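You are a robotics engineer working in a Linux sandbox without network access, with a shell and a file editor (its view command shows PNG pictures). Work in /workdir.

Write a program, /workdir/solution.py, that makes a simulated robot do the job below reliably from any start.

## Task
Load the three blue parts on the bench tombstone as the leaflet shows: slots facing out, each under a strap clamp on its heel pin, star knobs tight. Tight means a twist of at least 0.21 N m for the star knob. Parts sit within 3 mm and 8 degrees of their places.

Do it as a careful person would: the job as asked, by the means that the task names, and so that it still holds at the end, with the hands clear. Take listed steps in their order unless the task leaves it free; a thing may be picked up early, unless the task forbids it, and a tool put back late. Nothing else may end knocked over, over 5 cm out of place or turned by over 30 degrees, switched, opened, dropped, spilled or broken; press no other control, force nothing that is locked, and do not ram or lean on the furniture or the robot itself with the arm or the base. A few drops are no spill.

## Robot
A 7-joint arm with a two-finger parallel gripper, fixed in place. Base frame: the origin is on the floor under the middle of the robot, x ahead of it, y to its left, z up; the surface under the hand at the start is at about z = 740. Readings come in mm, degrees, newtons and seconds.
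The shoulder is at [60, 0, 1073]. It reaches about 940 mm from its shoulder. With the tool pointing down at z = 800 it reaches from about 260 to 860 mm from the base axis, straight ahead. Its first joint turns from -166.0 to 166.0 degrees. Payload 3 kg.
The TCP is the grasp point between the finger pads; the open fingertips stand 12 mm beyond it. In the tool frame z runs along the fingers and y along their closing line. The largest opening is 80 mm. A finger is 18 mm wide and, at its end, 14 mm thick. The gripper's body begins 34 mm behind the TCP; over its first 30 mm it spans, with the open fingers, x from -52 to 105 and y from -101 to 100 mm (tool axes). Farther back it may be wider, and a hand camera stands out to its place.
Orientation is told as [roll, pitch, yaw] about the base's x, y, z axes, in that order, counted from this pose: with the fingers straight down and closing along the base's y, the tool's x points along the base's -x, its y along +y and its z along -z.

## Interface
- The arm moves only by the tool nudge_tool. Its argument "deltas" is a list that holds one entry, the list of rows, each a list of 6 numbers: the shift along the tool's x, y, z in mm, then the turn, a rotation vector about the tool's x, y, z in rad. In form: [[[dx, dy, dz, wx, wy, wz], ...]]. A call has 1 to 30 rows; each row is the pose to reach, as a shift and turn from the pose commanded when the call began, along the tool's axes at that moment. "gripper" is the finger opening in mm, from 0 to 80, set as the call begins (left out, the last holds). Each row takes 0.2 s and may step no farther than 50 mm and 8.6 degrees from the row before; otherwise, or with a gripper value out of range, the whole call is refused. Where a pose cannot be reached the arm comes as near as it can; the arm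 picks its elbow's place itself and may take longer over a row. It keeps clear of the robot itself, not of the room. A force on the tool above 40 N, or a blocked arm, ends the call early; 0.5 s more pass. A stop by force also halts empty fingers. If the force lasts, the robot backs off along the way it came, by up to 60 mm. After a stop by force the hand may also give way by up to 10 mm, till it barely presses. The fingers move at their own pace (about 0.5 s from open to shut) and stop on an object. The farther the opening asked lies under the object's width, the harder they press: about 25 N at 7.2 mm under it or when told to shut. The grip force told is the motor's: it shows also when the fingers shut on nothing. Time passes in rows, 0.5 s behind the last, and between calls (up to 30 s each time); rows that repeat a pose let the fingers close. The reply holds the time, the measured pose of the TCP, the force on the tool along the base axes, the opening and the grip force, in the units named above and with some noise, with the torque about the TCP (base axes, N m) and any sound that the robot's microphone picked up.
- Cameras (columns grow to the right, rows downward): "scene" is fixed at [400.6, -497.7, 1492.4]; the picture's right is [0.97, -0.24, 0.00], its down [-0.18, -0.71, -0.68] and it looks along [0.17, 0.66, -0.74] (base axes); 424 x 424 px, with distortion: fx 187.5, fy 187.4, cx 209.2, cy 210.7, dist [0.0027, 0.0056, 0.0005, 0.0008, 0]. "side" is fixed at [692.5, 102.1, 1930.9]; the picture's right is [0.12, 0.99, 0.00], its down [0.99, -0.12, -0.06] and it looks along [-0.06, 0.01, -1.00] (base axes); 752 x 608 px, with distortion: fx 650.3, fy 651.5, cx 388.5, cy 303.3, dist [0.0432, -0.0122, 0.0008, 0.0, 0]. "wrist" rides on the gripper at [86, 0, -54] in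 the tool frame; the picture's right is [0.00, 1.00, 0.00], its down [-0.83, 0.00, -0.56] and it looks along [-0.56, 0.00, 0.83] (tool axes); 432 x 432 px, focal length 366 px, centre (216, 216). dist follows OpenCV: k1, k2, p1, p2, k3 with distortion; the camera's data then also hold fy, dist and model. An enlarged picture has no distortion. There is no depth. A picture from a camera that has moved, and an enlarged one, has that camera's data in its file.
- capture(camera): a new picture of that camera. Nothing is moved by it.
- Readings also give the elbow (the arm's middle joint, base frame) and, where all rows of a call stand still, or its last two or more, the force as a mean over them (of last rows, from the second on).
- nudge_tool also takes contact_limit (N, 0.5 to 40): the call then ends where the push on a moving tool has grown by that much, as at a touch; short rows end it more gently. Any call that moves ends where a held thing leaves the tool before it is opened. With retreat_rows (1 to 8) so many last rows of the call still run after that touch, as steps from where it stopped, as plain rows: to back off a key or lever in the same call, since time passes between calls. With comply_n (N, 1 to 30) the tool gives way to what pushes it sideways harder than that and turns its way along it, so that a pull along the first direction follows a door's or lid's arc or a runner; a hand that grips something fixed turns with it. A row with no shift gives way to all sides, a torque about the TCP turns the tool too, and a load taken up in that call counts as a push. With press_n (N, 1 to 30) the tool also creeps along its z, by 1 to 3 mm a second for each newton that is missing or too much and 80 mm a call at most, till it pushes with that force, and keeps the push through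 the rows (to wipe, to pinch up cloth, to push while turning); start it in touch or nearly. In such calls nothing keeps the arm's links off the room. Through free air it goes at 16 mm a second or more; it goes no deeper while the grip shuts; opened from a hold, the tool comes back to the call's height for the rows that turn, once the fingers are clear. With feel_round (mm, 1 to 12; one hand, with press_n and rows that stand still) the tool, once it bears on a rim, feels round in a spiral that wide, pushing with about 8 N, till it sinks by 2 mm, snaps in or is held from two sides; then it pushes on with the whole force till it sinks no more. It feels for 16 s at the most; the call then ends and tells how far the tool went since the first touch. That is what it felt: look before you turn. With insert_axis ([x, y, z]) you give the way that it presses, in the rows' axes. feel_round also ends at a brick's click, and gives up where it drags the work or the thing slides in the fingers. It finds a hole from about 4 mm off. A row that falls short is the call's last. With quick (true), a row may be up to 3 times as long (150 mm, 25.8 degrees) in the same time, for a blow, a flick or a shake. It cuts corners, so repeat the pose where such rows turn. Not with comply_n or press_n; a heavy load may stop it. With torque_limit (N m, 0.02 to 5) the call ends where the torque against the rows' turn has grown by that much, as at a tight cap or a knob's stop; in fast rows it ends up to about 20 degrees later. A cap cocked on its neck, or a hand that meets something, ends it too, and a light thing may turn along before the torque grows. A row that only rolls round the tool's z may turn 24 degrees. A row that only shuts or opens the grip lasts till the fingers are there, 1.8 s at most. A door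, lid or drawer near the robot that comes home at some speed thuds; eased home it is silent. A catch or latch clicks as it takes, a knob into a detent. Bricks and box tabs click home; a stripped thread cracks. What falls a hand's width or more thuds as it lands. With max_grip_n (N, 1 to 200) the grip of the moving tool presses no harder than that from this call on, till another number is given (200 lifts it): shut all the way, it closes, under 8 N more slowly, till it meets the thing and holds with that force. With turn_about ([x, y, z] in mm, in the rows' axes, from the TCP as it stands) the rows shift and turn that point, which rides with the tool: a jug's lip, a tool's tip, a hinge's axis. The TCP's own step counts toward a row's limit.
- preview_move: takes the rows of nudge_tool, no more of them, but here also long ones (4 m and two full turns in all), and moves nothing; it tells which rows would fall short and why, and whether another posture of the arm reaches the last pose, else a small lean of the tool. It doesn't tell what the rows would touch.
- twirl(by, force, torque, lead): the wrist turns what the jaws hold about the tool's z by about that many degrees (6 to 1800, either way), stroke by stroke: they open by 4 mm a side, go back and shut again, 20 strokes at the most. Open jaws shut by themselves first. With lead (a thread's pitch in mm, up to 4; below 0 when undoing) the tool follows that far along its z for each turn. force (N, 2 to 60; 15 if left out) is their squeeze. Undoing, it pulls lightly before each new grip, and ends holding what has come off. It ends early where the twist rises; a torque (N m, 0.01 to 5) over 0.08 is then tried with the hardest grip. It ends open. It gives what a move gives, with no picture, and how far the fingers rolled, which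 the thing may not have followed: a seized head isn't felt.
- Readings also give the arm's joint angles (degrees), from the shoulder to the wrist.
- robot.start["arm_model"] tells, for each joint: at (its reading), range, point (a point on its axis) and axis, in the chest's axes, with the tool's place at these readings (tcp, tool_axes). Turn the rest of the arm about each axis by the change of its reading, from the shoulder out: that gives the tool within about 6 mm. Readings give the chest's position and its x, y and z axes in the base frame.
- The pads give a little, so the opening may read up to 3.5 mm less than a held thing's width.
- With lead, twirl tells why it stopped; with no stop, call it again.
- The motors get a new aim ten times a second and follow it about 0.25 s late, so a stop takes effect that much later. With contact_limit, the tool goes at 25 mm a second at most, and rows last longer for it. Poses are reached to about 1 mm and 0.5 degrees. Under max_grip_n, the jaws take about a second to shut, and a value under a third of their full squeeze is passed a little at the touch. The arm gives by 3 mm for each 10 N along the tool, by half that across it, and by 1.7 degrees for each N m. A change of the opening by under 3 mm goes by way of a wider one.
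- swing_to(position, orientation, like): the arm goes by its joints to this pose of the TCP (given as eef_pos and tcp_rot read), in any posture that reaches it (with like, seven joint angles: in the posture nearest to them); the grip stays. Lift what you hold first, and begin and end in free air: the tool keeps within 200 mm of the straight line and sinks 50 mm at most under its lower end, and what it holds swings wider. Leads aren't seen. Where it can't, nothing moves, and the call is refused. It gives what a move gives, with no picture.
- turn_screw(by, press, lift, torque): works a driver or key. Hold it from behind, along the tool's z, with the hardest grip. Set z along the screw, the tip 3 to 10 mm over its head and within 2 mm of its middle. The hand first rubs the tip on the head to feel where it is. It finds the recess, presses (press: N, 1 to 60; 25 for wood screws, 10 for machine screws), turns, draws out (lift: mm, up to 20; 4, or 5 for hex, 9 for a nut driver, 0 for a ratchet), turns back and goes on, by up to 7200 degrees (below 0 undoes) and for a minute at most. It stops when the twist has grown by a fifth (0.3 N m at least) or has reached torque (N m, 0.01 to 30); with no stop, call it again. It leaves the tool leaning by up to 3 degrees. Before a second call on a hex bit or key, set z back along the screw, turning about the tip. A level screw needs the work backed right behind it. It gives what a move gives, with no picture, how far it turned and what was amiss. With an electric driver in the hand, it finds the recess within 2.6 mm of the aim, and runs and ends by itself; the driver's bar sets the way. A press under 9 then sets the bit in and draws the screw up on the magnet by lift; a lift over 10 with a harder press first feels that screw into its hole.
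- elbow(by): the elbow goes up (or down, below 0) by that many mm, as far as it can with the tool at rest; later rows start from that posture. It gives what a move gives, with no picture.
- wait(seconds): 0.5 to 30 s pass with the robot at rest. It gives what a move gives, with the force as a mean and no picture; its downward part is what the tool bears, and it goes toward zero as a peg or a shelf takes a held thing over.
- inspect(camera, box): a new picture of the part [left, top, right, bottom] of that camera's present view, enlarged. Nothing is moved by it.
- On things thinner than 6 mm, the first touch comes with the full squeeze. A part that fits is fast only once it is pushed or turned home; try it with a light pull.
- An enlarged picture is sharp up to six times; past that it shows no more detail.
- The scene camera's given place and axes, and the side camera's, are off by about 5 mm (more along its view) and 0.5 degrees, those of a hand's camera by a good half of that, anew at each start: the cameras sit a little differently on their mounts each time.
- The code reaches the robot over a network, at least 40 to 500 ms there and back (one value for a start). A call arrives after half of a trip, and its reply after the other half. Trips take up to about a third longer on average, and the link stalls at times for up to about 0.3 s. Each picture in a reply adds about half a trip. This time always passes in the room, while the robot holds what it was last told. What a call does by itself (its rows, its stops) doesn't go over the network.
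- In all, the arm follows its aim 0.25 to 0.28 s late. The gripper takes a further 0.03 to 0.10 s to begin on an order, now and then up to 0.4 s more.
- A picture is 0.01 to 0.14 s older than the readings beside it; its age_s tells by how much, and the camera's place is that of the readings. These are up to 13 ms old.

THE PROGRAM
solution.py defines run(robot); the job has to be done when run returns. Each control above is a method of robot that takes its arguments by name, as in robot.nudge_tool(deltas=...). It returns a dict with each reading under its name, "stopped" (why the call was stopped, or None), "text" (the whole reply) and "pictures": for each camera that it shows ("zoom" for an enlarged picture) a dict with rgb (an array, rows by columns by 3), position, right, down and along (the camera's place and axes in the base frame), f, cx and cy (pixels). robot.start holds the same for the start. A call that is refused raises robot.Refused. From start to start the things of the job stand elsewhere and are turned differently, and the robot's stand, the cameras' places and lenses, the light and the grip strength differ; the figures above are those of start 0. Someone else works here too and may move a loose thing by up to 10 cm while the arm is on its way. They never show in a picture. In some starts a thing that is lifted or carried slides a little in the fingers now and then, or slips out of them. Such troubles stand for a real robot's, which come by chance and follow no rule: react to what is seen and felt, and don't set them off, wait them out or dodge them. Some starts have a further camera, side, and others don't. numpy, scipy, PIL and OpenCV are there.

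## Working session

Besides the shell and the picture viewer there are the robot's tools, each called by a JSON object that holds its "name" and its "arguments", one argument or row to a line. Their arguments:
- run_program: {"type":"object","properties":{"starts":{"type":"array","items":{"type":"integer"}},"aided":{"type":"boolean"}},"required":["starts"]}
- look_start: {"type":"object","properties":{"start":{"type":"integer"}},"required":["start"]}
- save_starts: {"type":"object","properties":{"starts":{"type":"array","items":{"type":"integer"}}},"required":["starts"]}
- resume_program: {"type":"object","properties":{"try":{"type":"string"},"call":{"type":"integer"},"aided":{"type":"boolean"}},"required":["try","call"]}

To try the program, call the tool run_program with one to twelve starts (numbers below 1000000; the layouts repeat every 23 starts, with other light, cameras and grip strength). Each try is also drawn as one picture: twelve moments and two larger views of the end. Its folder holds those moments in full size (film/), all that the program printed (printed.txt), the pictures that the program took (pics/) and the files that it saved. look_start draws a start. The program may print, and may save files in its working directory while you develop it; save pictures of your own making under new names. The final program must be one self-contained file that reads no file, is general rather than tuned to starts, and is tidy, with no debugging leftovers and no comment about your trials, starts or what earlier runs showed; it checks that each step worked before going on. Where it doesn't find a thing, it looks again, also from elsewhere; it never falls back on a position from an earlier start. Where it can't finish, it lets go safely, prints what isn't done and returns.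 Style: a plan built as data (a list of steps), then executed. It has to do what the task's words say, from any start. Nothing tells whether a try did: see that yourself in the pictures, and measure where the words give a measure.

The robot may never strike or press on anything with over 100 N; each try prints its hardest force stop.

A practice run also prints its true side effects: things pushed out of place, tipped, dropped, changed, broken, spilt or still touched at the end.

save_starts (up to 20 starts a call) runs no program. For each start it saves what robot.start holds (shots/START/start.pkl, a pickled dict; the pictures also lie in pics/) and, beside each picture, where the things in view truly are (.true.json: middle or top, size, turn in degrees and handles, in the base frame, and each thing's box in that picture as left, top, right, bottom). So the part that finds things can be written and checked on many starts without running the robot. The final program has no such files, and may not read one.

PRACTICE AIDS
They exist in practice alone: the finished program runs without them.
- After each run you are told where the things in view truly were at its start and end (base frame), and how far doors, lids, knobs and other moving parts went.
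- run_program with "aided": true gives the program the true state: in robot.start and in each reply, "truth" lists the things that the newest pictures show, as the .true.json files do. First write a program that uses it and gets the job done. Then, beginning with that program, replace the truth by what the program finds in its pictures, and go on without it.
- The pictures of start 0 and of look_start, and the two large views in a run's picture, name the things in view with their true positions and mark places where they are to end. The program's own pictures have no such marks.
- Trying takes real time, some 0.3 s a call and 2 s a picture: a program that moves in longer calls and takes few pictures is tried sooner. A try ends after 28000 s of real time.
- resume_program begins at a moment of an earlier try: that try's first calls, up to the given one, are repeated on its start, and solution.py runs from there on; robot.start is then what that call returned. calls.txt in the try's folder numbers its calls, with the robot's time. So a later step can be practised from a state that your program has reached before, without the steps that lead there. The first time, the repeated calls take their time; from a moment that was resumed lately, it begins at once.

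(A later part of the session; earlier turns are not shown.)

```bash
cd /workdir && cat src/s2* src/s5* src/s6*
```

```text
# ---------------------------------------------------------------- the arm

def tool_pose(reading):
    rotation = Rotation.from_euler("xyz", reading["tcp_rot"], degrees=True).as_matrix()
    return pose(rotation @ DOWN[:3, :3], reading["eef_pos"])


class Kinematics:
    """The arm's joints and links, for many postures at once."""

    JOINT_MARGIN = 4.0
    STRAIGHTEST_ELBOW = 36.0
    # Along the sixth axis, back along the fifth, radius.
    WRIST_BALLS = np.array([(-16, 0, 51), (18, 0, 51), (50, 0, 51), (82, 0, 50), (85, 50, 42), (85, 100, 38),
                            (75, 150, 38), (40, 200, 55), (0, 240, 62), (0, 300, 62), (0, 360, 62)], float)

    def __init__(self, start):
        model = start["arm_model"]
        chest = pose(np.array(start["chest axes"]).T, start["chest position"])
        self.rest = np.array(model["at"])
        self.points = moved(chest, model["point"])
        self.axes = unit(np.array(model["axis"]) @ chest[:3, :3].T)
        self.tool = chest @ pose(np.array(model["tool_axes"]).T, model["tcp"])
        self.shoulder = self.points[1]
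        self.low, self.high = (np.array(model["range"]) + [self.JOINT_MARGIN, -self.JOINT_MARGIN]).T
        self.low[3] = self.STRAIGHTEST_ELBOW

    def forward(self, joints):
        """Tool poses, and each joint's point and axis, for postures (n, 7)."""
        T = np.tile(np.eye(4), (len(joints), 1, 1))
        points, axes = [], []
        for point, axis, angles in zip(self.points, self.axes, np.radians(joints - self.rest).T):
            points.append(T[:, :3, :3] @ point + T[:, :3, 3])
            axes.append(T[:, :3, :3] @ axis)
            step = np.tile(np.eye(4), (len(joints), 1, 1))
            step[:, :3, :3] = Rotation.from_rotvec(angles[:, None] * axis).as_matrix()
            step[:, :3, 3] = point - step[:, :3, :3] @ point
            T = T @ step
        return T @ self.tool, np.stack(points, 1), np.stack(axes, 1)

    def solve(self, tools, seeds=None):
        """Postures for tool poses (n, 4, 4), elbow up or near the seeds, and which are reached."""
        if seeds is None:
            bearing = heading((tools[:, :3, 3] - self.shoulder).T)
            upright = tools[:, :3, 1] - tools[:, :3, 2] * (tools[:, 2, 1] / (tools[:, 2, 2] - 1))[:, None]
            roll = bearing - heading(upright.T) + 90
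            middle = (self.low[6] + self.high[6]) / 2
            joints = np.tile([0.0, 25, 0, 100, 0, 55, 0], (len(tools), 1))
            joints[:, 0], joints[:, 6] = bearing, (roll - middle + 180) % 360 - 180 + middle
            rounds, centring = 36, 24
        else:
            joints = np.array(np.broadcast_to(seeds, (len(tools), 7)), float)
            rounds, centring = 14, 0
        for count in range(rounds):
            now, points, axes = self.forward(joints)
            error = np.c_[(tools[:, :3, 3] - now[:, :3, 3]) / 300,
                          np.radians(rotation_vector(tools @ inverse(now)))]
            rates = np.concatenate([np.cross(axes, now[:, None, :3, 3] - points) / 300, axes], 2)
            rates[(joints <= self.low) | (joints >= self.high)] *= 0.15
            spread = rates @ np.linalg.inv(np.swapaxes(rates, 1, 2) @ rates + 1e-4 * np.eye(6))
            wish = np.zeros_like(joints)
            wish[:, 2] = -0.3 * np.radians(joints[:, 2]) * (count < centring)
            step = wish + (spread @ (error - (wish[:, None] @ rates)[:, 0])[..., None])[..., 0]
            step *= np.minimum(1, 0.35 / (np.abs(step).max(1, keepdims=True) + 1e-9))
            joints = np.clip(joints + np.degrees(step), self.low, self.high)
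        return joints, np.abs(error).max(1) < 1e-3

    def link_gaps(self, joints, obstacles):
        """How far the wrist and the forearm, taken as rows of balls, stay from the obstacles."""
        _, points, axes = self.forward(joints)
        aside, back, radius = self.WRIST_BALLS.T
        centres = points[:, 5, None] + aside[:, None] * axes[:, 5, None] - back[:, None] * axes[:, 4, None]
        offset = points[:, 6] - points[:, 5]
        bridge = points[:, 5] + (offset - axes[:, 6] * np.sum(offset * axes[:, 6], 1, keepdims=True)) / 2
        return np.minimum((obstacles.distances(centres) - radius).min(1), obstacles.distances(bridge) - 48)


class Arm:
    """The robot's controls, in terms of tool poses."""

    def __init__(self, robot):
        self.robot = robot
        self.kinematics = Kinematics(robot.start)
        self.note(robot.start)
        self.aim = self.tool

    def note(self, reading):
        self.reading = reading
        self.tool = tool_pose(reading)
        self.joints = np.array(reading["joint angles"])
        self.opening = reading["gripper_width"]
        self.stopped = reading["stopped"]

    def swing(self, tool, joints=None):
        """Go through free air by the joints, which lands more exactly than a nudge; tell whether it could."""
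        angles = Rotation.from_matrix(tool[:3, :3] @ DOWN[:3, :3]).as_euler("xyz", degrees=True)
        like = self.joints if joints is None else joints
        try:
            self.note(self.robot.swing_to(position=tool[:3, 3].tolist(), orientation=angles.tolist(),
                                          like=like.tolist()))
        except self.robot.Refused:
            return False
        self.aim = self.tool if self.stopped else tool
        if self.stopped:
            raise Trouble(f"the arm was stopped on its way ({self.stopped})")
        return True

    def line(self, tool, step=30.0, turn_step=5.0, rest=0, **options):
        """Go straight to a pose; tell whether the way was free."""
        while True:
            way = inverse(self.aim) @ tool
            whole = np.r_[way[:3, 3], np.radians(rotation_vector(way))]
            count = int(max(np.linalg.norm(whole[:3]) / step, np.linalg.norm(whole[3:]) / np.radians(turn_step))) + 1
            now = min(count, 30 - rest)
            rows = [(whole * min(k + 1, now) / count).tolist() for k in range(now + rest)]
            self.note(self.robot.nudge_tool(deltas=[rows], **options))
            self.aim = between(self.aim, tool, now / count)
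            if self.stopped or distance(self.aim, self.tool) > 8:
                self.aim = self.tool
                return False
            if now == count:
                return True

    def grip(self, opening):
        self.line(self.aim, rest=2, gripper=float(np.clip(opening, 0, FULL_OPENING)))

    def call(self, control, **arguments):
        """Use a control that leaves the tool in a place of its own choosing."""
        self.note(getattr(self.robot, control)(**arguments))
        self.aim = self.tool
        return self.reading

    def stand(self, rows=3, **options):
        return self.call("nudge_tool", deltas=[[[0.0] * 6] * rows], **options)


def looking_at(point, range_, yaw, slant):
    """The tool pose whose camera sees a point from that far, slanted from straight above."""
    tool = turn(Z, yaw) @ turn(Y, CAMERA_PITCH - slant) @ DOWN
    camera = tool @ CAMERA_MOUNT
    return shift(point - camera[:3, 2] * range_ - camera[:3, 3]) @ tool


# ---------------------------------------------------------------- ways through free air

class Pilot:
    """Takes the arm through free air, along ways checked against the scene."""

    CRUISING_HEIGHT = TABLE_HEIGHT + 250
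    HOVERING_HEIGHT = TABLE_HEIGHT + 125
    BERTH = 22.0

    def __init__(self, arm, scene):
        self.arm, self.scene, self.kinematics = arm, scene, arm.kinematics
        self.load = Boxes()

    def hand(self):
        return HAND_BODY + fingers(self.arm.opening) + self.load

    def gaps(self, joints):
        obstacles = self.scene.obstacles()
        hand = self.hand().at(self.kinematics.forward(joints)[0])
        return np.minimum(hand.gaps(obstacles).min(1), self.kinematics.link_gaps(joints, obstacles))

    def free(self, start, end, berth):
        shares = np.linspace(0, 1, int(np.abs(end - start).max() / 2.5) + 3)[:, None]
        gaps = self.gaps(start + shares * (end - start))
        return gaps.min() >= min(berth, gaps[0] - 1, gaps[-1] - 1)

    def raised(self, joints, extra):
        """A posture above the given one with the hand at cruising height, drawn in if need be."""
        tool = self.kinematics.forward(joints[None])[0][0]
        rise = max(self.CRUISING_HEIGHT + extra - self.hand().at(tool).corners()[..., 2].min(), 0)
        inward = unit((self.kinematics.shoulder - tool[:3, 3]) * [1, 1, 0])
        tools = np.array([shift(rise * Z + way * inward) @ tool for way in range(0, 250, 30)])
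        postures, reached = self.kinematics.solve(tools, joints)
        return postures[np.argmax(reached)]

    def go(self, tool, joints):
        """Swing to a tool pose, over the top of whatever is in the way."""
        start = self.arm.joints
        routes = [[]]
        for extra in (0, 70, 140):
            first, last = self.raised(start, extra), self.raised(joints, extra)
            routes += [[first], [last], [first, last], [first, self.raised((first + last) / 2, extra + 40), last]]
        for berth, route in product((self.BERTH, self.BERTH / 2), routes):
            legs = list(zip([start] + route, route + [joints]))
            if all(self.free(*leg, berth) for leg in legs):
                break
        else:
            self.arm.line(shift(40 * Z) @ self.arm.aim, step=5, contact_limit=8)
            self.arm.call("elbow", by=60)
            raise Trouble("no free way")
        for begin, end in legs[:-1]:
            self.follow(begin, end)
        self.follow(*legs[-1], tool)

    def follow(self, begin, end, tool=None):
        """Swing from one posture to another, in halves if it is far or the arm declines."""
        span = np.abs((end - begin) * [1, 1, 1, 1, 1, 1, 0.55]).max()
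        if span < 100 and self.arm.swing(self.kinematics.forward(end[None])[0][0] if tool is None else tool, end):
            return
        if span < 12:
            raise Trouble("the arm finds no way")
        self.follow(begin, (begin + end) / 2)
        self.follow((begin + end) / 2, end, tool)

    def above(self, tool, joints):
        """The lowest pose straight above a tool pose that is in free air, and its posture."""
        least = max(self.HOVERING_HEIGHT - self.hand().at(tool).corners()[..., 2].min(), 0)
        tools = np.array([shift(rise * Z) @ tool for rise in np.arange(0, 260, 10)])
        postures, reached = self.kinematics.solve(tools, joints)
        merits = np.minimum(self.gaps(postures), self.BERTH) + np.minimum(tools[:, 2, 3] - tool[2, 3], least)
        best = np.argmax(np.where(reached, merits, -np.inf))
        return tools[best], postures[best]

    def hover(self, tool, joints):
        self.go(*self.above(tool, joints))

    def align(self, tool):
        """Make a short move that ends as exactly as the arm can."""
        if not self.arm.swing(tool):
            self.arm.line(tool, step=3)

    def rise(self):
        """Go straight up into free air; tell whether nothing stopped that."""
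        return self.arm.line(self.above(self.arm.aim, self.arm.joints)[0], step=15)

    def viewpoints(self, point, range_, slants):
        """Tool poses, postures and lines of sight from which a point can be seen."""
        tools = np.array([looking_at(point, range_, yaw, slant) for yaw in range(0, 360, 20) for slant in slants])
        joints, reached = self.kinematics.solve(tools)
        tools, joints = tools[reached], joints[reached]
        clear = self.gaps(joints) > self.BERTH + 8
        return tools[clear], joints[clear], (tools[clear] @ CAMERA_MOUNT)[:, :3, 2]

    def effort(self, joints):
        return np.abs((joints - self.arm.joints) * [1, 1, 1, 1, 0.5, 0.5, 0.3]).max(-1)

    def face(self, point, range_, sight):
        """Aim the camera at a point, as nearly as possible along a line of sight."""
        for nearer in (1.0, 0.85, 0.7):
            tools, joints, sights = self.viewpoints(point, range_ * nearer, (-30, -15, 0, 15, 30, 42))
            if len(tools):
                best = np.argmin(angle_between(sights, sight) + 0.08 * self.effort(joints))
                return self.go(tools[best], joints[best])
        raise Trouble("no place to look from")


# ---------------------------------------------------------------- choosing grasps

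@dataclass
class Grasps:
    """Tool poses in a thing's frame, with the thing's width between the fingers and a cost."""
    frames: np.ndarray
    widths: np.ndarray
    costs: np.ndarray

    def __getitem__(self, index):
        return Grasps(self.frames[index], self.widths[index], self.costs[index])

    @staticmethod
    def around(kind, *holds):
        """From rows of (closing axis, width, points with a cost each, how far the tool may stay back from them)."""
        rows = []
        for axis, width, points, backs in holds:
            first = X if axis[2] else Z
            for closing in (axis, -axis):
                for lean in np.arange(0, 360, 7.5):
                    along = moved(turn(axis, lean), first)
                    rotation = np.c_[np.cross(closing, along), closing, along]
                    rows += [(pose(rotation, point - back * along), width, 0.06 * back + cost)
                             for *point, cost in points for back in backs]
        grasps = Grasps(*(np.array(column) for column in zip(*rows)))
        return grasps[HAND_BODY.at(grasps.frames).gaps(kind.boxes).min(1) > 4]


@dataclass
class Handling:
    """How a kind of thing can be held, and how it can be set down to be taken anew."""
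    grasps: Grasps
    symmetries: np.ndarray
    stagings: list      # (way to lie, tilt that it may be let go with)


def part_handling():
    points = [(0, 0, 52 + z, 0.15 * (abs(z) > 40)) for z in (-43, -34, -22, 0, 22, 34, 43)]
    rests = [rest for rest, _ in PART.rests] + [turn(Y, -90), turn(X, -90), turn(X, 180)]
    return Handling(grasps=Grasps.around(PART, (Y, 52, points, (0, 4)), (X, 28, points, (0, 10))),
                    symmetries=np.array([UPRIGHT, shift(0, 0, 104) @ turn(X, 180)]),
                    stagings=[(rest, 0) for rest in rests])


def pin_handling():
    head = (Y, 17.8, [(0, 0, 25, 0), (0, 0, 20, 0.5)], (0, 4.5, 7))
    off_middle = (Y, 17.8, [(x, 0, 27, 0.8) for x in (-7.5, 7.5)], (0,))
    lengthwise = (Z, 34, [(0, 0, 17, 1)], (5,))
    return Handling(grasps=Grasps.around(PIN, head, off_middle, lengthwise),
                    symmetries=np.array([turn(Z, angle) for angle in range(0, 360, 10)]),
                    stagings=[(rest, 0) for rest, _ in PIN.rests] + [(turn(Y, 90), 25)])


def strap_handling():
    flanks = [(x, 0, 8, 0) for x in (-10, 2, 16, 30)] + [(-24, 0, 6, 0.5)]
    return Handling(grasps=Grasps.around(STRAP, (Y, 26, flanks, (0, 6.5, 9.5)), (Z, 15, flanks[:4], (0, 4))),
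                    symmetries=UPRIGHT[None],
                    stagings=[(rest, 0) for rest, _ in STRAP.rests] + [(UPRIGHT, 15), (UPRIGHT, -15)])


def knob_handling():
    across = [(moved(turn(Z, angle), Y), width, [(0, 0, 15.5, cost), (0, 0, 4.5, cost + 0.5)], (0, 3))
              for angle, width, cost in ((0, 32, 0.3), (15, 31, 0), (30, 32, 0.3), (45, 31, 0))]
    lengthwise = (Z, 21, [(0, 0, 10.5, 1)], (0, 4))
    tilted = [(turn(Y, lying) @ turn(Z, roll), tilt) for lying, tilt in ((0, 23), (90, 16)) for roll in (-15, -45)]
    return Handling(grasps=Grasps.around(KNOB, *across, lengthwise),
                    symmetries=np.array([turn(Z, angle) for angle in range(0, 360, 60)]),
                    stagings=[(rest, 0) for rest, _ in KNOB.rests[:4]] + tilted)


@dataclass
class Pick:
    """One way to take a thing."""
    thing: Thing
    pose: np.ndarray    # the thing's pose, or a twin of it by symmetry
    grasp: Grasps       # one grasp, in that pose's frame
    tool: np.ndarray
    joints: np.ndarray
    opening: float
    cost: float


class Planner:
    """Finds grasps that suit both where a thing lies and where it is to go, if need be by way of a regrasp."""

    # The hand may come askew to a thing that is hemmed in; shutting the fingers then turns it straight.
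    APPROACHES = ([(UPRIGHT, 5.0, 0.0), (UPRIGHT, 2.5, 0.8)]
                  + [(turn(axis, angle), 7.0, 3.0) for axis in (Z, X) for angle in (-12, 12)])
    RELEASE_GAP = 4.0
    REGRASP_COST = 3.0
    NO_WAY_ON_COST = 20.0

    def __init__(self, kinematics, scene):
        self.kinematics, self.scene = kinematics, scene
        self.handling = {PART: part_handling(), PIN: pin_handling(), STRAP: strap_handling(), KNOB: knob_handling()}
        self.failed_picks = []

    def rate(self, kind, poses, grasps, obstacles, gap, skew=UPRIGHT):
        """The cost of each grasp on a thing at each pose (infinite if it can't be), and the postures."""
        tools = poses[:, None] @ grasps.frames @ skew
        lean = angle_between(tools[..., :3, 2], -Z)
        lever = np.cross((poses @ np.r_[kind.middle, 1])[:, None, :3] - tools[..., :3, 3], Z)
        costs = grasps.costs + (lean / 45) ** 2 + 0.02 * np.abs(np.sum(lever * tools[..., :3, 1], -1))
        costs[(lean > 75) | (np.abs(tools[..., 2, 1]) > 0.4)] = np.inf
        postures = np.zeros(costs.shape + (7,))
        for width in np.unique(grasps.widths):
            hand = HAND_BODY.grown(2.5) + fingers(width + 2 * gap)
            chosen = np.isfinite(costs) & (grasps.widths == width)
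            above = hand.at(tools[chosen]).corners()[..., 2].min((1, 2)) > TABLE_HEIGHT + 1
            costs[chosen] += np.where(above, 0, np.inf)
            chosen &= np.isfinite(costs)
            room = hand.at(tools[chosen]).gaps(obstacles, 8).min(1)
            costs[chosen] += np.where(room > 1, 0.03 * (8 - room) ** 2, np.inf)
        chosen = np.isfinite(costs)
        if chosen.any():
            joints, reached = self.kinematics.solve(tools[chosen])
            reached &= self.kinematics.solve(shift(50 * Z) @ tools[chosen], joints)[1]
            room = self.kinematics.link_gaps(joints, obstacles + TABLE.at(self.scene.bench))
            slack = np.minimum(joints - self.kinematics.low, self.kinematics.high - joints).min(1)
            strain = 0.05 * np.maximum(15 - slack, 0) + 0.1 * np.maximum(20 - room, 0)
            costs[chosen] += np.where(reached & (room > 4), strain, np.inf)
            postures[chosen] = joints
        return costs, postures

    def rate_places(self, kind, station, grasps, margin=0.0):
        """The poses of a thing at a station, and the costs and postures of each grasp there."""
        poses = self.scene.place_for(kind, station) @ self.handling[kind].symmetries
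        if kind is PIN:
            # Where the fingertips would meet the block, the pin is left to slide the last of its way.
            poses = np.concatenate([shift(early * Z) @ poses for early in (2, 7)])
        obstacles = self.scene.obstacles(table=False).grown(margin)
        costs, postures = self.rate(kind, poses, grasps, obstacles, self.RELEASE_GAP)
        costs += 0.2 * (poses[:, 2:3, 3] - poses[:, 2, 3].min()) * (kind is PIN)
        if kind is KNOB:
            # It is turned about the tool's axis, and the last joint needs room for that.
            costs[:, angle_between(grasps.frames[:, :3, 2], -Z) > 5] = np.inf
            costs += 0.02 * np.maximum(postures[..., 6] - self.kinematics.low[6] - 70, 0)
        return poses, costs, postures

    def free_spot(self, without):
        """A place on the table with room all round, away from the edges and at an easy reach."""
        local = np.array([(x, y, 0) for x in range(-300, 200, 20) for y in range(-520, 530, 20)])
        spots = moved(self.scene.bench, local)
        room = self.scene.obstacles(without, table=False).distances(spots + 20 * Z)
        edge = np.min(TABLE.halves[0, :2] - np.abs(local - TABLE.frames[0, :3, 3])[:, :2], 1)
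        reach = np.linalg.norm((spots - self.kinematics.shoulder)[:, :2], axis=1)
        strain = np.maximum(np.abs(reach - 530) - 50, 0)
        return spots[np.argmax(np.minimum(room, 160) + 0.5 * np.minimum(edge, 170) - 0.4 * strain)]

    def rate_stagings(self, kind, station, grasps, without=None, height=0.0):
        """Poses to set a thing down in, and the cost of each grasp there with the way on to the station."""
        handling, spot = self.handling[kind], self.free_spot(without)
        obstacles = self.scene.obstacles(without, table=False)
        if station is not None:
            last = self.rate_places(kind, station, handling.grasps)[1].min(0)
            fitting, last = handling.grasps[np.isfinite(last)], last[np.isfinite(last)]
        poses, onward = [], []
        for rest, tilt in handling.stagings:
            yaws = [turn(Z, yaw) for yaw in range(0, 360, 30)]
            poses += [kind.resting(yaw @ turn(Y, tilt) @ rest, spot) for yaw in yaws]
            costs = np.full(len(yaws), self.NO_WAY_ON_COST + angle_between(rest[:3, 2], Z) / 10)
            if station is not None and len(last):
                lying = np.array([kind.resting(yaw @ rest, spot) for yaw in yaws])
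                costs = np.minimum(costs, (self.rate(kind, lying, fitting, obstacles, 5)[0] + last).min(1))
            onward.append(costs + self.REGRASP_COST + abs(tilt) / 10 + 0.3 * (rest[2, 2] < 0.9))
        poses = shift(height * Z) @ np.array(poses)
        costs, postures = self.rate(kind, poses, grasps, obstacles, self.RELEASE_GAP)
        return poses, costs + np.concatenate(onward)[:, None] + height / 2, postures

    def picks(self, thing, obstacles):
        """For each grasp, the best way to take a thing with it, or None."""
        handling = self.handling[thing.kind]
        poses = thing.pose @ handling.symmetries
        picks = [None] * len(handling.grasps.costs)
        for skew, gap, extra in self.APPROACHES:
            if extra > 1 and any(pick and pick.cost < 2.5 for pick in picks):
                break
            costs, postures = self.rate(thing.kind, poses, handling.grasps, obstacles, gap, skew)
            for failed in self.failed_picks:
                apart = inverse(failed) @ poses[:, None] @ handling.grasps.frames @ skew
                costs += 1.5 * ((np.linalg.norm(apart[..., :3, 3], axis=-1) < 10) & (np.trace(apart, 0, -2, -1) > 3.92))
            for index in np.flatnonzero(np.isfinite(costs.min(0))):
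                variant = np.argmin(costs[:, index])
                cost, grasp = costs[variant, index] + extra, handling.grasps[[index]]
                if picks[index] is None or cost < picks[index].cost:
                    picks[index] = Pick(thing, poses[variant], grasp, poses[variant] @ grasp.frames[0] @ skew,
                                        postures[variant, index], grasp.widths[0] + 2 * gap, cost)
        return picks

    def best_pick(self, thing, station):
        """The best way to take a thing to a station (or, with none, to a free spot), or None."""
        picks = self.picks(thing, self.scene.obstacles(thing, table=False))
        grasps = self.handling[thing.kind].grasps[[pick is not None for pick in picks]]
        picks = [pick for pick in picks if pick]
        if not picks:
            return None
        costs = np.array([pick.cost for pick in picks])
        onward = np.full(len(picks), np.inf)
        if station is not None:
            onward = self.rate_places(thing.kind, station, grasps)[1].min(0)
        if (costs + onward).min() > costs.min() + self.REGRASP_COST + 1:
            onward = np.minimum(onward, self.rate_stagings(thing.kind, station, grasps, thing)[1].min(0))
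        best = picks[np.argmin(costs + onward)]
        best.cost = (costs + onward).min()
        return best if np.isfinite(best.cost) else None

    def best_place(self, kind, station, grasp):
        """Where a held thing goes next: its pose, the posture, and whether that is the station."""
        options = []
        if station is not None:
            options.append((*self.rate_places(kind, station, grasp, -1.5), True))
        for height, bearable in ((0, self.REGRASP_COST + 2), (4, self.NO_WAY_ON_COST), (12, 1000)):
            if all(option[1].min() > bearable for option in options):
                options.append((*self.rate_stagings(kind, station, grasp, height=height), False))
        poses, costs, postures, final = min(options, key=lambda option: option[1].min())
        if not np.isfinite(costs.min()):
            raise Trouble(f"no place to set the {kind.name} down as it is held")
        best = np.argmin(costs[:, 0])
        return poses[best], postures[best, 0], final

    def is_free(self, thing, obstacles):
        """Whether a thing can be taken straight and with the hand about upright."""
        handling = self.handling[thing.kind]
        lean = angle_between((thing.pose @ handling.grasps.frames)[:, :3, 2], -Z)
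        plain = handling.grasps[lean < 25]
        return np.isfinite(self.rate(thing.kind, thing.pose @ handling.symmetries, plain, obstacles, 5)[0]).any()

    def best_drag(self, thing):
        """A short way to drag a thing free, by its middle or else by its near end, or None."""
        obstacles = self.scene.obstacles(thing, table=False)
        top = thing.points[thing.points[:, 2] > thing.top - 0.5]
        middle = np.r_[thing.middle[:2], thing.top]
        nearest = top[np.argmin(np.linalg.norm(top - self.kinematics.shoulder, axis=1))]
        for spot, margin in ((middle, 0), (middle, -3), (nearest + 8 * unit(middle - nearest), 0)):
            drag = self.drag_by(thing, spot, obstacles.grown(margin))
            if drag:
                return drag
        return None

    def presses(self, thing, spot, obstacles):
        """The ways to press the shut fingertips on a spot of a thing: flat, or leaning on one edge."""
        ways = [(0, -7), (0, 0), (0, 7)] + [(lean, -9 * np.sign(lean)) for lean in (-25, -15, -7, 7, 15, 25, 40, 52)]
        tools, costs = [], []
        for (lean, aside), yaw in product(ways, range(0, 360, 10)):
            frame = pose(self.scene.bench[:3, :3], spot) @ turn(Z, yaw) @ turn(Y, lean) @ DOWN
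            tools.append(frame @ shift(-aside, 0, -FINGERTIP))
            costs.append(0.05 * abs(aside))
        presses = Grasps(inverse(thing.pose) @ np.array(tools), np.zeros(len(tools)), np.array(costs))
        return presses[np.isfinite(self.rate(thing.kind, thing.pose[None], presses, obstacles, 0)[0][0])]

    def drag_by(self, thing, spot, obstacles):
        """The shortest drag by a spot that frees a thing: first tool pose, its posture and last pose; or None."""
        presses, middle = self.presses(thing, spot, obstacles), thing.middle
        if not len(presses.costs):
            return None
        room = min(thing.boxes.gaps(obstacles).min() - 0.5, 3)
        twists = (0,) if thing.kind is KNOB else (0, -20, 20, -35, 35, -50, 50)
        for length, twist, bearing in product((25, 50, 75, 100, 130, 160, 200, 240), twists, range(0, 360, 10)):
            way = moved(turn(Z, bearing), length * X)
            path = np.array([shift(middle + share * way) @ turn(Z, share * twist) @ shift(-middle) @ thing.pose
                             for share in np.linspace(0, 1, 4 + length // 20)])
            if thing.kind.boxes.at(path).gaps(obstacles, 5).min() < room:
                continue
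            if not self.is_free(Thing(thing.kind, path[-1]), obstacles.grown(4)):
                continue
            costs, postures = self.rate(thing.kind, path, presses, obstacles, 0)
            costs = np.where(np.abs(np.diff(postures, axis=0)).max((0, 2)) < 45, costs.max(0), np.inf)
            if np.isfinite(costs.min()):
                best = np.argmin(costs)
                return path[0] @ presses.frames[best], postures[0, best], path[-1] @ presses.frames[best]
        return None
```

```bash
cd /workdir && cat src/s1* src/s3*
```

```text
"""Load three blue parts on the bench tombstone: parts, heel pins, strap clamps, star knobs.

PLAN, near the end of this file, lists the steps, and Job carries them out with the help of
  Eyes     which finds everything with the wrist camera, by fitting known shapes to its pictures,
  Planner  which chooses grasps, regrasps and drags,
  Pilot    which finds ways through free air,
  Hands    which takes things and fits them, and
  Wrist    which tightens the knobs.

Lengths are in mm and angles in degrees. A pose is a 4 x 4 matrix.
"""
from dataclasses import dataclass
from itertools import product

import cv2
import numpy as np
from scipy.ndimage import map_coordinates
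from scipy.spatial.transform import Rotation


class Trouble(Exception):
    """Something did not go as planned; the caller may look again and retry."""


class Hopeless(Trouble):
    """Trouble that another try will hardly mend."""


# ---------------------------------------------------------------- poses and boxes

X, Y, Z = np.eye(3)


def pose(rotation=None, position=(0, 0, 0)):
    T = np.eye(4)
    if rotation is not None:
        T[:3, :3] = rotation
    T[:3, 3] = position
    return T


def shift(*position):
    return pose(None, np.ravel(position))


def turn(axis, degrees=1.0):
    return pose(Rotation.from_rotvec(np.radians(degrees) * np.asarray(axis, float)).as_matrix())


def inverse(T):
    return np.linalg.inv(T)


def moved(T, points):
    return np.asarray(points, float) @ T[:3, :3].T + T[:3, 3]


def turned_in_place(T, rotation):
    """T turned about its own origin by a rotation given in the outer frame."""
    return pose(rotation[:3, :3] @ T[:3, :3], T[:3, 3])


def rotation_vector(R):
    return Rotation.from_matrix(R[..., :3, :3]).as_rotvec(degrees=True)


def unit(v):
    return v / np.maximum(np.linalg.norm(v, axis=-1, keepdims=True), 1e-9)


def angle_between(a, b):
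    return np.degrees(np.arccos(np.clip(np.sum(unit(a) * unit(b), -1), -1, 1)))


def heading(v):
    return np.degrees(np.arctan2(v[1], v[0]))


def distance(A, B):
    return float(np.linalg.norm(A[:3, 3] - B[:3, 3]))


def between(A, B, share):
    rotation = turn(rotation_vector(B[:3, :3] @ A[:3, :3].T), share)
    return shift(share * (B[:3, 3] - A[:3, 3])) @ turned_in_place(A, rotation)


CORNERS = np.array([[x, y, z] for x in (-1, 1) for y in (-1, 1) for z in (-1, 1)], float)


class Boxes:
    """Oriented boxes: frames (..., n, 4, 4) and half sizes (n, 3)."""

    def __init__(self, frames=np.zeros((0, 4, 4)), halves=np.zeros((0, 3))):
        self.frames, self.halves = frames, halves

    @staticmethod
    def spanning(*spans):
        """Boxes from rows of (x0, x1, y0, y1, z0, z1)."""
        spans = np.array(spans, float).reshape(-1, 3, 2)
        return Boxes(np.array([shift(s.mean(1)) for s in spans]), np.abs(spans[..., 1] - spans[..., 0]) / 2)

    def __add__(self, other):
        return Boxes(np.concatenate([self.frames, other.frames], -3), np.concatenate([self.halves, other.halves]))

    def __getitem__(self, index):
        return Boxes(self.frames[..., index, :, :], self.halves[index])

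    def at(self, T):
        return Boxes(T[..., None, :, :] @ self.frames, self.halves)

    def grown(self, margin):
        return Boxes(self.frames, self.halves + margin)

    def corners(self):
        local = CORNERS * self.halves[:, None]
        return local @ np.swapaxes(self.frames[..., :3, :3], -1, -2) + self.frames[..., None, :3, 3]

    def distances(self, points):
        """From each point to the nearest box."""
        result = np.full(points.shape[:-1], np.inf)
        for frame, half in zip(self.frames, self.halves):
            outside = np.maximum(np.abs((points - frame[:3, 3]) @ frame[:3, :3]) - half, 0)
            result = np.minimum(result, np.linalg.norm(outside, axis=-1))
        return result

    def gaps(self, others, enough=40.0):
        """For each box, a lower bound of its distance to the nearest of the others."""
        frames = self.frames.reshape(-1, 4, 4)
        halves = np.broadcast_to(self.halves, self.frames.shape[:-2] + (3,)).reshape(-1, 3)
        result = np.full(len(frames), float(enough))
        for frame, half in zip(others.frames, others.halves):
            offset = (frames[:, :3, 3] - frame[:3, 3]) @ frame[:3, :3]
            outside = np.linalg.norm(np.maximum(np.abs(offset) - half, 0), axis=1)
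            near = np.flatnonzero(outside - np.linalg.norm(halves, axis=1) < result)
            if not len(near):
                continue
            own = np.swapaxes(frames[near, :3, :3], 1, 2) @ frame[:3, :3]
            crossed = unit(np.cross(own[:, :, None], np.eye(3)).reshape(-1, 9, 3) + 1e-6 * Z)
            axes = np.concatenate([np.broadcast_to(np.eye(3), own.shape), own, crossed], 1)
            apart = np.abs(axes @ offset[near, :, None])[..., 0] - np.abs(axes) @ half
            apart -= (np.abs(axes @ np.swapaxes(own, 1, 2)) @ halves[near, :, None])[..., 0]
            result[near] = np.minimum(result[near], apart.max(1))
        return result.reshape(self.frames.shape[:-2])

    def entries(self, origin, targets):
        """Where the lines from origin (0) through the targets (1) first enter a box."""
        if not len(self.halves):
            return np.full(len(targets), np.inf)
        axes = self.frames[:, :3, :3]
        start = (origin - self.frames[:, None, :3, 3]) @ axes
        way = (targets - origin) @ axes + 1e-9
        low, high = (-self.halves[:, None] - start) / way, (self.halves[:, None] - start) / way
        enter, leave = np.minimum(low, high).max(2), np.maximum(low, high).min(2)
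        return np.where((enter < leave) & (enter > 0), enter, np.inf).min(0)


def ring(radius, z, count=24):
    angles = np.linspace(0, 2 * np.pi, count, endpoint=False)
    return np.c_[radius * np.cos(angles), radius * np.sin(angles), np.full(count, z)]


def lathe(*profile):
    return np.vstack([ring(radius, z) for radius, z in profile])


def bevelled(boxes, bevel):
    return list(np.concatenate([boxes.grown(-bevel * (1 - axis)).corners() for axis in np.eye(3)], 1))


def extruded(half_width, *profile):
    return np.array([[x, y, z] for y in (-half_width, half_width) for x, z in profile], float)


# ---------------------------------------------------------------- the hand

DOWN = pose(np.diag([-1.0, 1.0, -1.0]))
CAMERA_MOUNT = pose(np.array([[0, 1, 0], [-0.8272, 0, -0.5619], [-0.5619, 0, 0.8272]]).T, (86, 0, -54))
CAMERA_PITCH = 34.2
FINGERTIP = 12.0
FULL_OPENING = 80.0
HAND_BODY = (Boxes.spanning((-21, 21, -101, 101, -50, -34), (-32, 32, -104, 104, -126, -50),
                            (-52, -20, -17, 17, -77, -37), (30, 80, -6, 6, -96, -60),
                            (-46, 46, -46, 46, -265, -100), (-45, 45, -102, -40, -148, -102))
             + Boxes.spanning((-13, 13, -14, 14, -24, -1)).at(CAMERA_MOUNT))


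def fingers(opening):
    spans = []
    for side in (-1, 1):
        inner = side * opening / 2
        spans += [(-9.5, 9.5, inner, inner + side * 14, -12, FINGERTIP),
                  (-10.5, 10.5, inner + side * 5, inner + side * 26, -36, -12)]
    return Boxes.spanning(*spans)


# ---------------------------------------------------------------- the bench
# The bench frame has its origin on the table under the middle of the tombstone's
# loading face; x runs into the tombstone and z up.

TABLE_HEIGHT = 740.0
STATION_NAMES = {0.0: "middle", 90.0: "left", -90.0: "right"}    # by their y
STATIONS = tuple(STATION_NAMES)
BLOCK_TOP, LEDGE_TOP, DOWEL_TOP, STUD_TOP = 147.0, 58.0, 74.0, 186.0
DOWEL_X, STUD_X, HOLE_X = -14.7, 15.8, 45.8

BLOCK = Boxes.spanning((0, 65.6, -134.4, 134.4, 0, BLOCK_TOP))
LEDGE = Boxes.spanning((-36, 0, -134.4, 134.4, 0, LEDGE_TOP))
PLATE = Boxes.spanning((-61, 89.6, -150.6, 150.6, 0, 38))
PALLET = Boxes.spanning((-80, 100, -174.8, 174.8, 0, 20))
RACKS = Boxes.spanning((-80.4, 100, -251.3, -219.6, 0, 21.5), (-84, 143, 256, 344, 0, 12))
PEGS = Boxes.spanning(*[(x - 6, x + 6, 294, 306, 12, 26) for x in (-40, 30, 100)])
DOWELS = Boxes.spanning(*[(DOWEL_X - 6, DOWEL_X + 6, y - 6, y + 6, LEDGE_TOP, DOWEL_TOP) for y in STATIONS])
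STUDS = Boxes.spanning(*[(STUD_X - 4, STUD_X + 4, y - 4, y + 4, BLOCK_TOP, STUD_TOP) for y in STATIONS])
SCREW_HEADS = Boxes.spanning((-56, -45, -141, 141, 38, 42))
FIXTURE = BLOCK + LEDGE + PLATE + PALLET + RACKS
TABLE = Boxes.spanning((-380, 440, -615, 615, -60, 0))

# The leaflet's frame: x runs up the slanted board from the middle of its foot.
LEAFLET = Boxes.spanning((-4, 308, -220, 220, -130, 7))
LEAFLET_SLOPE = 60.0
# Its large drawings: from and to along x, from and to along y, darkness.
LEAFLET_DRAWINGS = [(35, 105, -195, -57, 1.0), (30, 70, -42, 91, 1.0), (70, 110, -15, 70, 1.0),
                    (30, 80, 110, 192, 0.5), (117, 141, 104, 128, 1.0),
                    *[(164, 210, y - 42, y + 42, 0.5) for y in (-150, -50, 50, 150)]]


# ---------------------------------------------------------------- pictures

COLOURS = {"blue": np.array([-1.0, 0, 1.0]), "gold": np.array([0, 1.8, -1.8]),
           "red": np.array([1.1, -1.6, 0.5]), "dark": np.full(3, -1 / 3)}


class View:
    """One picture of the wrist camera, with the tool's pose and opening at that time."""

    def __init__(self, camera, picture, opening, range_=None):
        self.camera = camera
        self.rgb = picture["rgb"].astype(np.float32)
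        self.size = np.array(self.rgb.shape[1::-1])
        self.focal = picture["f"]
        self.centre = np.array([picture["cx"], picture["cy"]])
        axes = Rotation.from_matrix(np.c_[picture["right"], picture["down"], picture["along"]]).as_matrix()
        self.told = pose(axes, picture["position"])
        self.opening = opening
        self.tints, self.purities = {}, {}
        self.place()
        self.range = range_ or max(self.eye[2] - TABLE_HEIGHT, 120)

    def place(self):
        """Work out the poses of tool and camera from the present calibration."""
        told = shift(self.camera.bias[:3]) @ turned_in_place(self.told, turn(self.camera.bias[3:]))
        self.tool = told @ inverse(CAMERA_MOUNT)
        self.frame = told @ self.camera.correction
        self.eye = self.frame[:3, 3]
        self.hand = fingers(self.opening).grown(1.5).at(self.tool)

    def local(self, points):
        return (points - self.eye) @ self.frame[:3, :3]

    def project(self, points):
        local = self.local(points)
        return self.centre + self.focal * local[..., :2] / np.maximum(local[..., 2:], 1)

    def rays(self, pixels):
        flat = (np.asarray(pixels, float) - self.centre) / self.focal
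        return np.concatenate([flat, np.ones_like(flat[..., :1])], -1) @ self.frame[:3, :3].T

    def scale(self, point):
        """Pixels per mm at a point."""
        return self.focal / max(self.local(point)[2], 1)

    def shows(self, pixels, border=2):
        return np.all((pixels > border) & (pixels < self.size - border), -1)

    def sees(self, points, boxes):
        """Which points are in the picture with none of the boxes or fingers before them."""
        seen = self.shows(self.project(points))
        seen[seen] = (boxes + self.hand).entries(self.eye, points[seen]) > 0.995
        return seen

    def tint(self, colour):
        """How much of a colour each pixel holds, counted from the bare table's brightness."""
        if colour not in self.tints:
            smooth = cv2.GaussianBlur(self.rgb, (0, 0), 0.6) / self.camera.white
            self.tints[colour] = smooth @ COLOURS[colour].astype(np.float32) / np.percentile(smooth.mean(2), 75)
        return self.tints[colour]

    def brightness(self):
        return 0.07 - self.tint("dark")

    def purity(self, colour):
        """About 1 where a pixel is of a colour, in light or in shade, and 0 where it isn't."""
        if colour not in self.purities:
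            grey = self.brightness()
            if colour == "dark":
                width = int(45 * self.focal / self.range)
                around = cv2.morphologyEx(grey, cv2.MORPH_CLOSE, np.ones((width, width)))
                coloured = np.maximum.reduce([self.tint(other) for other in ("blue", "gold", "red")])
                self.purities[colour] = 1.6 * (1 - grey / around) - 2 * np.maximum(coloured / grey - 0.15, 0)
            else:
                self.purities[colour] = self.tint(colour) / grey
        return self.purities[colour]

    def border(self, colour, pixels, normals, reach):
        """How far along each normal a patch of a colour ends, and whether it does end there."""
        purity = self.purity(colour)
        image = self.tint(colour) if colour == "dark" else np.clip(purity, 0, 1.1)
        miss, height = self.edges(image, pixels, normals, reach)
        sides = pixels + (miss + np.array([[-2.5], [2.5]]))[..., None] * normals
        inner, outer = self.sample(purity, sides)
        if colour != "dark":
            # Blur lets the brighter side of an edge spill over the darker one.
            miss += 0.6 * np.diff(np.log(self.sample(self.brightness(), sides)), axis=0)[0]
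        return miss, (height > 0.03) & (inner > np.maximum(outer, 0) + 0.25)

    def sample(self, image, pixels):
        return map_coordinates(image, [pixels[..., 1] - 0.5, pixels[..., 0] - 0.5], order=1, mode="nearest")

    def edges(self, image, pixels, normals, reach, either_way=False):
        """How far along each normal the image falls most steeply, and by how much."""
        step = max(0.5, reach / 10)
        offsets = np.arange(-np.ceil(reach / step) - 2, np.ceil(reach / step) + 3) * step
        line = pixels[:, None] + offsets[:, None] * normals[:, None]
        aside = normals[:, None, ::-1] * [1, -1]
        profile = self.sample(image, line + aside * np.array([-1, 0, 1])[:, None, None, None]).mean(0)
        fall = profile[:, :-2] - profile[:, 2:]
        if either_way:
            fall = np.abs(fall)
        peaks = (fall[:, 1:-1] >= fall[:, :-2]) & (fall[:, 1:-1] >= fall[:, 2:])
        best = np.argmax(peaks * fall[:, 1:-1] / (1 + (offsets[2:-2] / reach) ** 2), 1) + 1
        rows = np.arange(len(best))
        before, peak, after = fall[rows, best - 1], fall[rows, best], fall[rows, best + 1]
        fine = np.clip(0.5 * (before - after) / np.minimum(before - 2 * peak + after, -1e-6), -1, 1)
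        height = np.where(peaks[rows, best - 1], peak + 0.5 * (before + after), 0)
        return offsets[best + 1] + step * fine, height

    def rates(self, points, normals):
        """How far each point's image moves along its normal per mm that the point moves."""
        local = self.local(points)
        across = np.c_[normals, -np.sum(normals * local[:, :2], 1) / local[:, 2]]
        return self.focal / local[:, 2:] * across @ self.frame[:3, :3].T

    def outline(self, pieces, spacing):
        """Points on the outline of a body made of convex pieces, and the outward normals."""
        hulls = []
        for piece in pieces:
            flat = self.project(piece)
            order = cv2.convexHull(flat.astype(np.float32), returnPoints=False).ravel()
            if len(order) > 2:
                sides = np.roll(flat[order], -1, 0) - flat[order]
                hulls.append((piece[order], flat[order], unit(sides[:, ::-1] * [1, -1]), np.linalg.norm(sides, axis=1)))
        points, normals = [np.zeros((0, 3))], [np.zeros((0, 2))]
        for hull in hulls:
            corners, _, outward, lengths = hull
            ends = np.cumsum(lengths)
            along = np.arange(0.5, min(ends[-1] / spacing, 150)) * max(spacing, ends[-1] / 150)
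            side = np.minimum(np.searchsorted(ends, along), len(ends) - 1)
            share = (ends[side] - along) / np.maximum(lengths[side], 1e-6)
            found = corners[(side + 1) % len(corners)] * (1 - share[:, None]) + corners[side] * share[:, None]
            beyond = self.project(found) + 0.3 * outward[side]
            free = np.ones(len(found), bool)
            for other in hulls:
                if other is not hull:
                    free &= (beyond @ other[2].T - np.sum(other[1] * other[2], 1)).max(1) > 0
            points.append(found[free])
            normals.append(outward[side][free])
        return np.vstack(points), np.vstack(normals)

    def silhouette(self, pieces):
        mask = np.zeros(self.rgb.shape[:2], np.uint8)
        for piece in pieces:
            if self.local(piece)[:, 2].min() > 5:
                hull = cv2.convexHull((self.project(piece) - 0.5).astype(np.float32))
                cv2.fillConvexPoly(mask, np.round(hull * 8).astype(np.int32), 1, shift=3)
        return mask


class Camera:
    """The wrist camera. Its told pose is a little off, both on its mount and in the room."""

    def __init__(self, arm):
        self.arm = arm
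        first = arm.robot.start["pictures"]["wrist"]
        self.focal, self.size = first["f"], first["rgb"].shape[0]
        self.correction = np.eye(4)
        self.bias = np.zeros(6)
        self.white = np.ones(3)
        self.misreadings = []

    def take(self, point=None, span=None):
        """A picture; with a point, one enlarged to about that many mm round it."""
        box = range_ = None
        if point is not None:
            local = moved(inverse(self.arm.tool @ CAMERA_MOUNT @ self.correction), point)
            range_ = local[2]
            half = int(max(self.focal * span / range_, self.size / 5) / 2)
            if half < 0.42 * self.size:
                middle = np.clip(self.size / 2 + self.focal * local[:2] / local[2], half, self.size - half)
                box = np.r_[middle - half, middle + half].astype(int).tolist()
        if box:
            picture = self.arm.robot.inspect(camera="wrist", box=box)["pictures"]["zoom"]
        else:
            picture = self.arm.robot.capture(camera="wrist")["pictures"]["wrist"]
        view = View(self, picture, self.arm.opening, range_)
        expected = self.arm.tool @ CAMERA_MOUNT
        self.misreadings.append(np.r_[(expected - view.told)[:3, 3], rotation_vector(expected @ inverse(view.told))])
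        return view

    def balance(self, views):
        """Take the room's bias from the tool's readings, and white from the grey bench."""
        self.bias = np.mean(self.misreadings, 0)
        pixels = np.vstack([view.rgb[::4, ::4].reshape(-1, 3) for view in views])
        grey = pixels.mean(1)
        bright = pixels[grey > np.percentile(grey, 50)]
        self.white = np.median(bright / bright.mean(1, keepdims=True), 0)
        for view in views:
            view.tints, view.purities = {}, {}
            view.place()


# ---------------------------------------------------------------- finding the tombstone

def guess_bench(view):
    """Match the plan of the tombstone's dark plates with a picture taken from above."""
    cell, cells, half = 5.0, 200, 72
    ray = view.rays(view.centre)
    level = TABLE_HEIGHT + 18
    corner = view.eye + ray * (level - view.eye[2]) / ray[2] - [cell * cells / 2, cell * cells / 2, 0]
    grid = corner + cell * np.stack([*np.meshgrid(np.arange(cells), np.arange(cells)), np.zeros((cells, cells))], -1)
    seen = view.sees(grid, Boxes())
    plan = (np.clip(view.sample(view.tint("dark"), view.project(grid)) * 4 + 2.7, -1, 1) * seen).astype(np.float32)

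    pattern = np.zeros((2 * half + 1, 2 * half + 1), np.float32)
    hidden = Boxes.spanning((-10, 125, -160, 160, 0, 0))
    for boxes, value in ((PALLET.grown(18), -1), (PALLET, 1), (PLATE, -1), (LEDGE, 1), (hidden, 0)):
        for corners in boxes.corners():
            low, high = (np.round(c[:2] / cell).astype(int) + half for c in (corners.min(0), corners.max(0)))
            pattern[low[1]:high[1], low[0]:high[0]] = value
    best = (-np.inf, None)
    for yaw in range(-180, 180, 3):
        turned = cv2.warpAffine(pattern, cv2.getRotationMatrix2D((half, half), -yaw, 1), pattern.shape)
        match = cv2.filter2D(plan, -1, turned, borderType=cv2.BORDER_CONSTANT) / np.abs(pattern).sum()
        _, score, _, (column, row) = cv2.minMaxLoc(match)
        if score > best[0]:
            best = (score, shift(*grid[row, column, :2], TABLE_HEIGHT) @ turn(Z, yaw))
    return best


def fixture_marks():
    """Points on the tombstone's sharp edges, outward directions, and which are rims of dark discs."""
    marks = []
    for box, count in ((BLOCK, 24), (PLATE, 10)):
        top = box.corners()[0][[1, 5, 7, 3]]
        for start, end in zip(top, np.roll(top, -1, 0)):
            shares = np.linspace(0.05, 0.95, count if start[0] == end[0] else count // 2)
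            marks += [[*(start + s * (end - start)), *unit(np.cross(end - start, Z)), 0] for s in shares]
    holes = [(HOLE_X, y, BLOCK_TOP, 5.7, 20) for y in STATIONS]
    screw_heads = [(-50.2, y, 40.9, 5.3, 10) for y in (-135, -45, 45, 135)]
    for x, y, z, radius, count in holes + screw_heads:
        marks += [[*(out * radius + [x, y, z]), *out, 1] for out in ring(1, 0, count)]
    marks = np.array(marks)
    return marks[:, :3], marks[:, 3:6], marks[:, 6] > 0


def fit_bench(views, bench, reaches, calibrate=False):
    """Fit the bench's pose, and if asked the camera's mount, to the tombstone's edges.

    Returns the pose and the share of the expected edges that were found."""
    camera = views[0].camera
    marks, outward, disc = fixture_marks()
    for reach in reaches:
        rows, misses, weights = [], [], []
        for view in views:
            dark = view.tint("dark")
            points = moved(bench, marks)
            along = unit(view.project(moved(bench, marks + 0.1 * np.cross(Z, outward))) - view.project(points))
            normals = along[:, ::-1] * [-1, 1]
            groups = [(points[disc], normals[disc], False, 1.0), (points[~disc], normals[~disc], True, 0.7),
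                      (*view.outline(PALLET.at(bench).corners(), 12), False, 0.3)]
            for points, normals, either_way, trust in groups:
                seen = view.sees(points, FIXTURE.grown(-0.6).at(bench))
                points, normals = points[seen], normals[seen]
                if not len(points):
                    continue
                miss, height = view.edges(dark, view.project(points), normals, reach, either_way)
                rates = view.rates(points, normals)
                own = -rates @ view.frame[:3, :3]
                spin = np.cross(points - bench[:3, 3], rates)[:, 2:]
                rows.append(np.c_[rates, np.radians(spin), own, np.radians(np.cross(view.local(points), own))])
                misses.append(miss)
                weights.append(trust * (height > 0.05))
        if not rows:
            return bench, 0.0
        rows, misses, weights = np.vstack(rows), np.concatenate(misses), np.concatenate(weights)
        stiffness = np.diag([1e-3, 1e-3, 0.02, 1e-3] + [0.02 if calibrate else 1e9] * 6)
        change = np.zeros(10)
        for _ in range(4):
            weighted = rows.T * weights / (1 + ((misses - rows @ change) / (reach / 4)) ** 2)
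            change = np.linalg.solve(weighted @ rows + stiffness, weighted @ misses)
        bench = shift(change[:3]) @ bench @ turn(Z, change[3])
        camera.correction = camera.correction @ shift(change[4:7]) @ turn(change[7:])
        for view in views:
            view.place()
    return bench, float(np.mean((weights > 0) & (np.abs(misses - rows @ change) < 1)))


def find_leaflet(views, bench):
    """Match the leaflet's large drawings with pictures of the back of the bench."""
    cell = 8.0
    up, along = np.meshgrid(np.arange(14, 230, cell), np.arange(-480, 480, cell), indexing="ij")
    grid = np.stack([up, along, np.zeros_like(up)], -1)
    own = np.abs(along[0]) < 208
    pattern = np.zeros(up.shape, np.float32)
    for u0, u1, v0, v1, shade in LEAFLET_DRAWINGS:
        pattern[(up > u0) & (up < u1) & (along > v0) & (along < v1)] = shade
    best = (-np.inf, None)
    for x in range(150, 310, 6):
        for yaw in range(-16, 17, 2):
            board = bench @ shift(x, -170, 0) @ turn(Z, yaw) @ turn(Y, -LEAFLET_SLOPE)
            pixels = [view.project(moved(board, grid)) for view in views]
            seen = np.array([view.shows(p) for view, p in zip(views, pixels)])
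            shades = np.array([view.sample(view.tint("dark"), p) + 1 for view, p in zip(views, pixels)])
            plan = (np.sum(shades * seen, 0) / (seen.sum(0) + 0.5)).astype(np.float32)
            match = cv2.matchTemplate(plan, pattern[:, own], cv2.TM_CCOEFF_NORMED)[0]
            if match.max() > best[0]:
                best = (match.max(), board @ shift(0, (np.argmax(match) - np.argmax(own)) * cell, 0))
    return best
```

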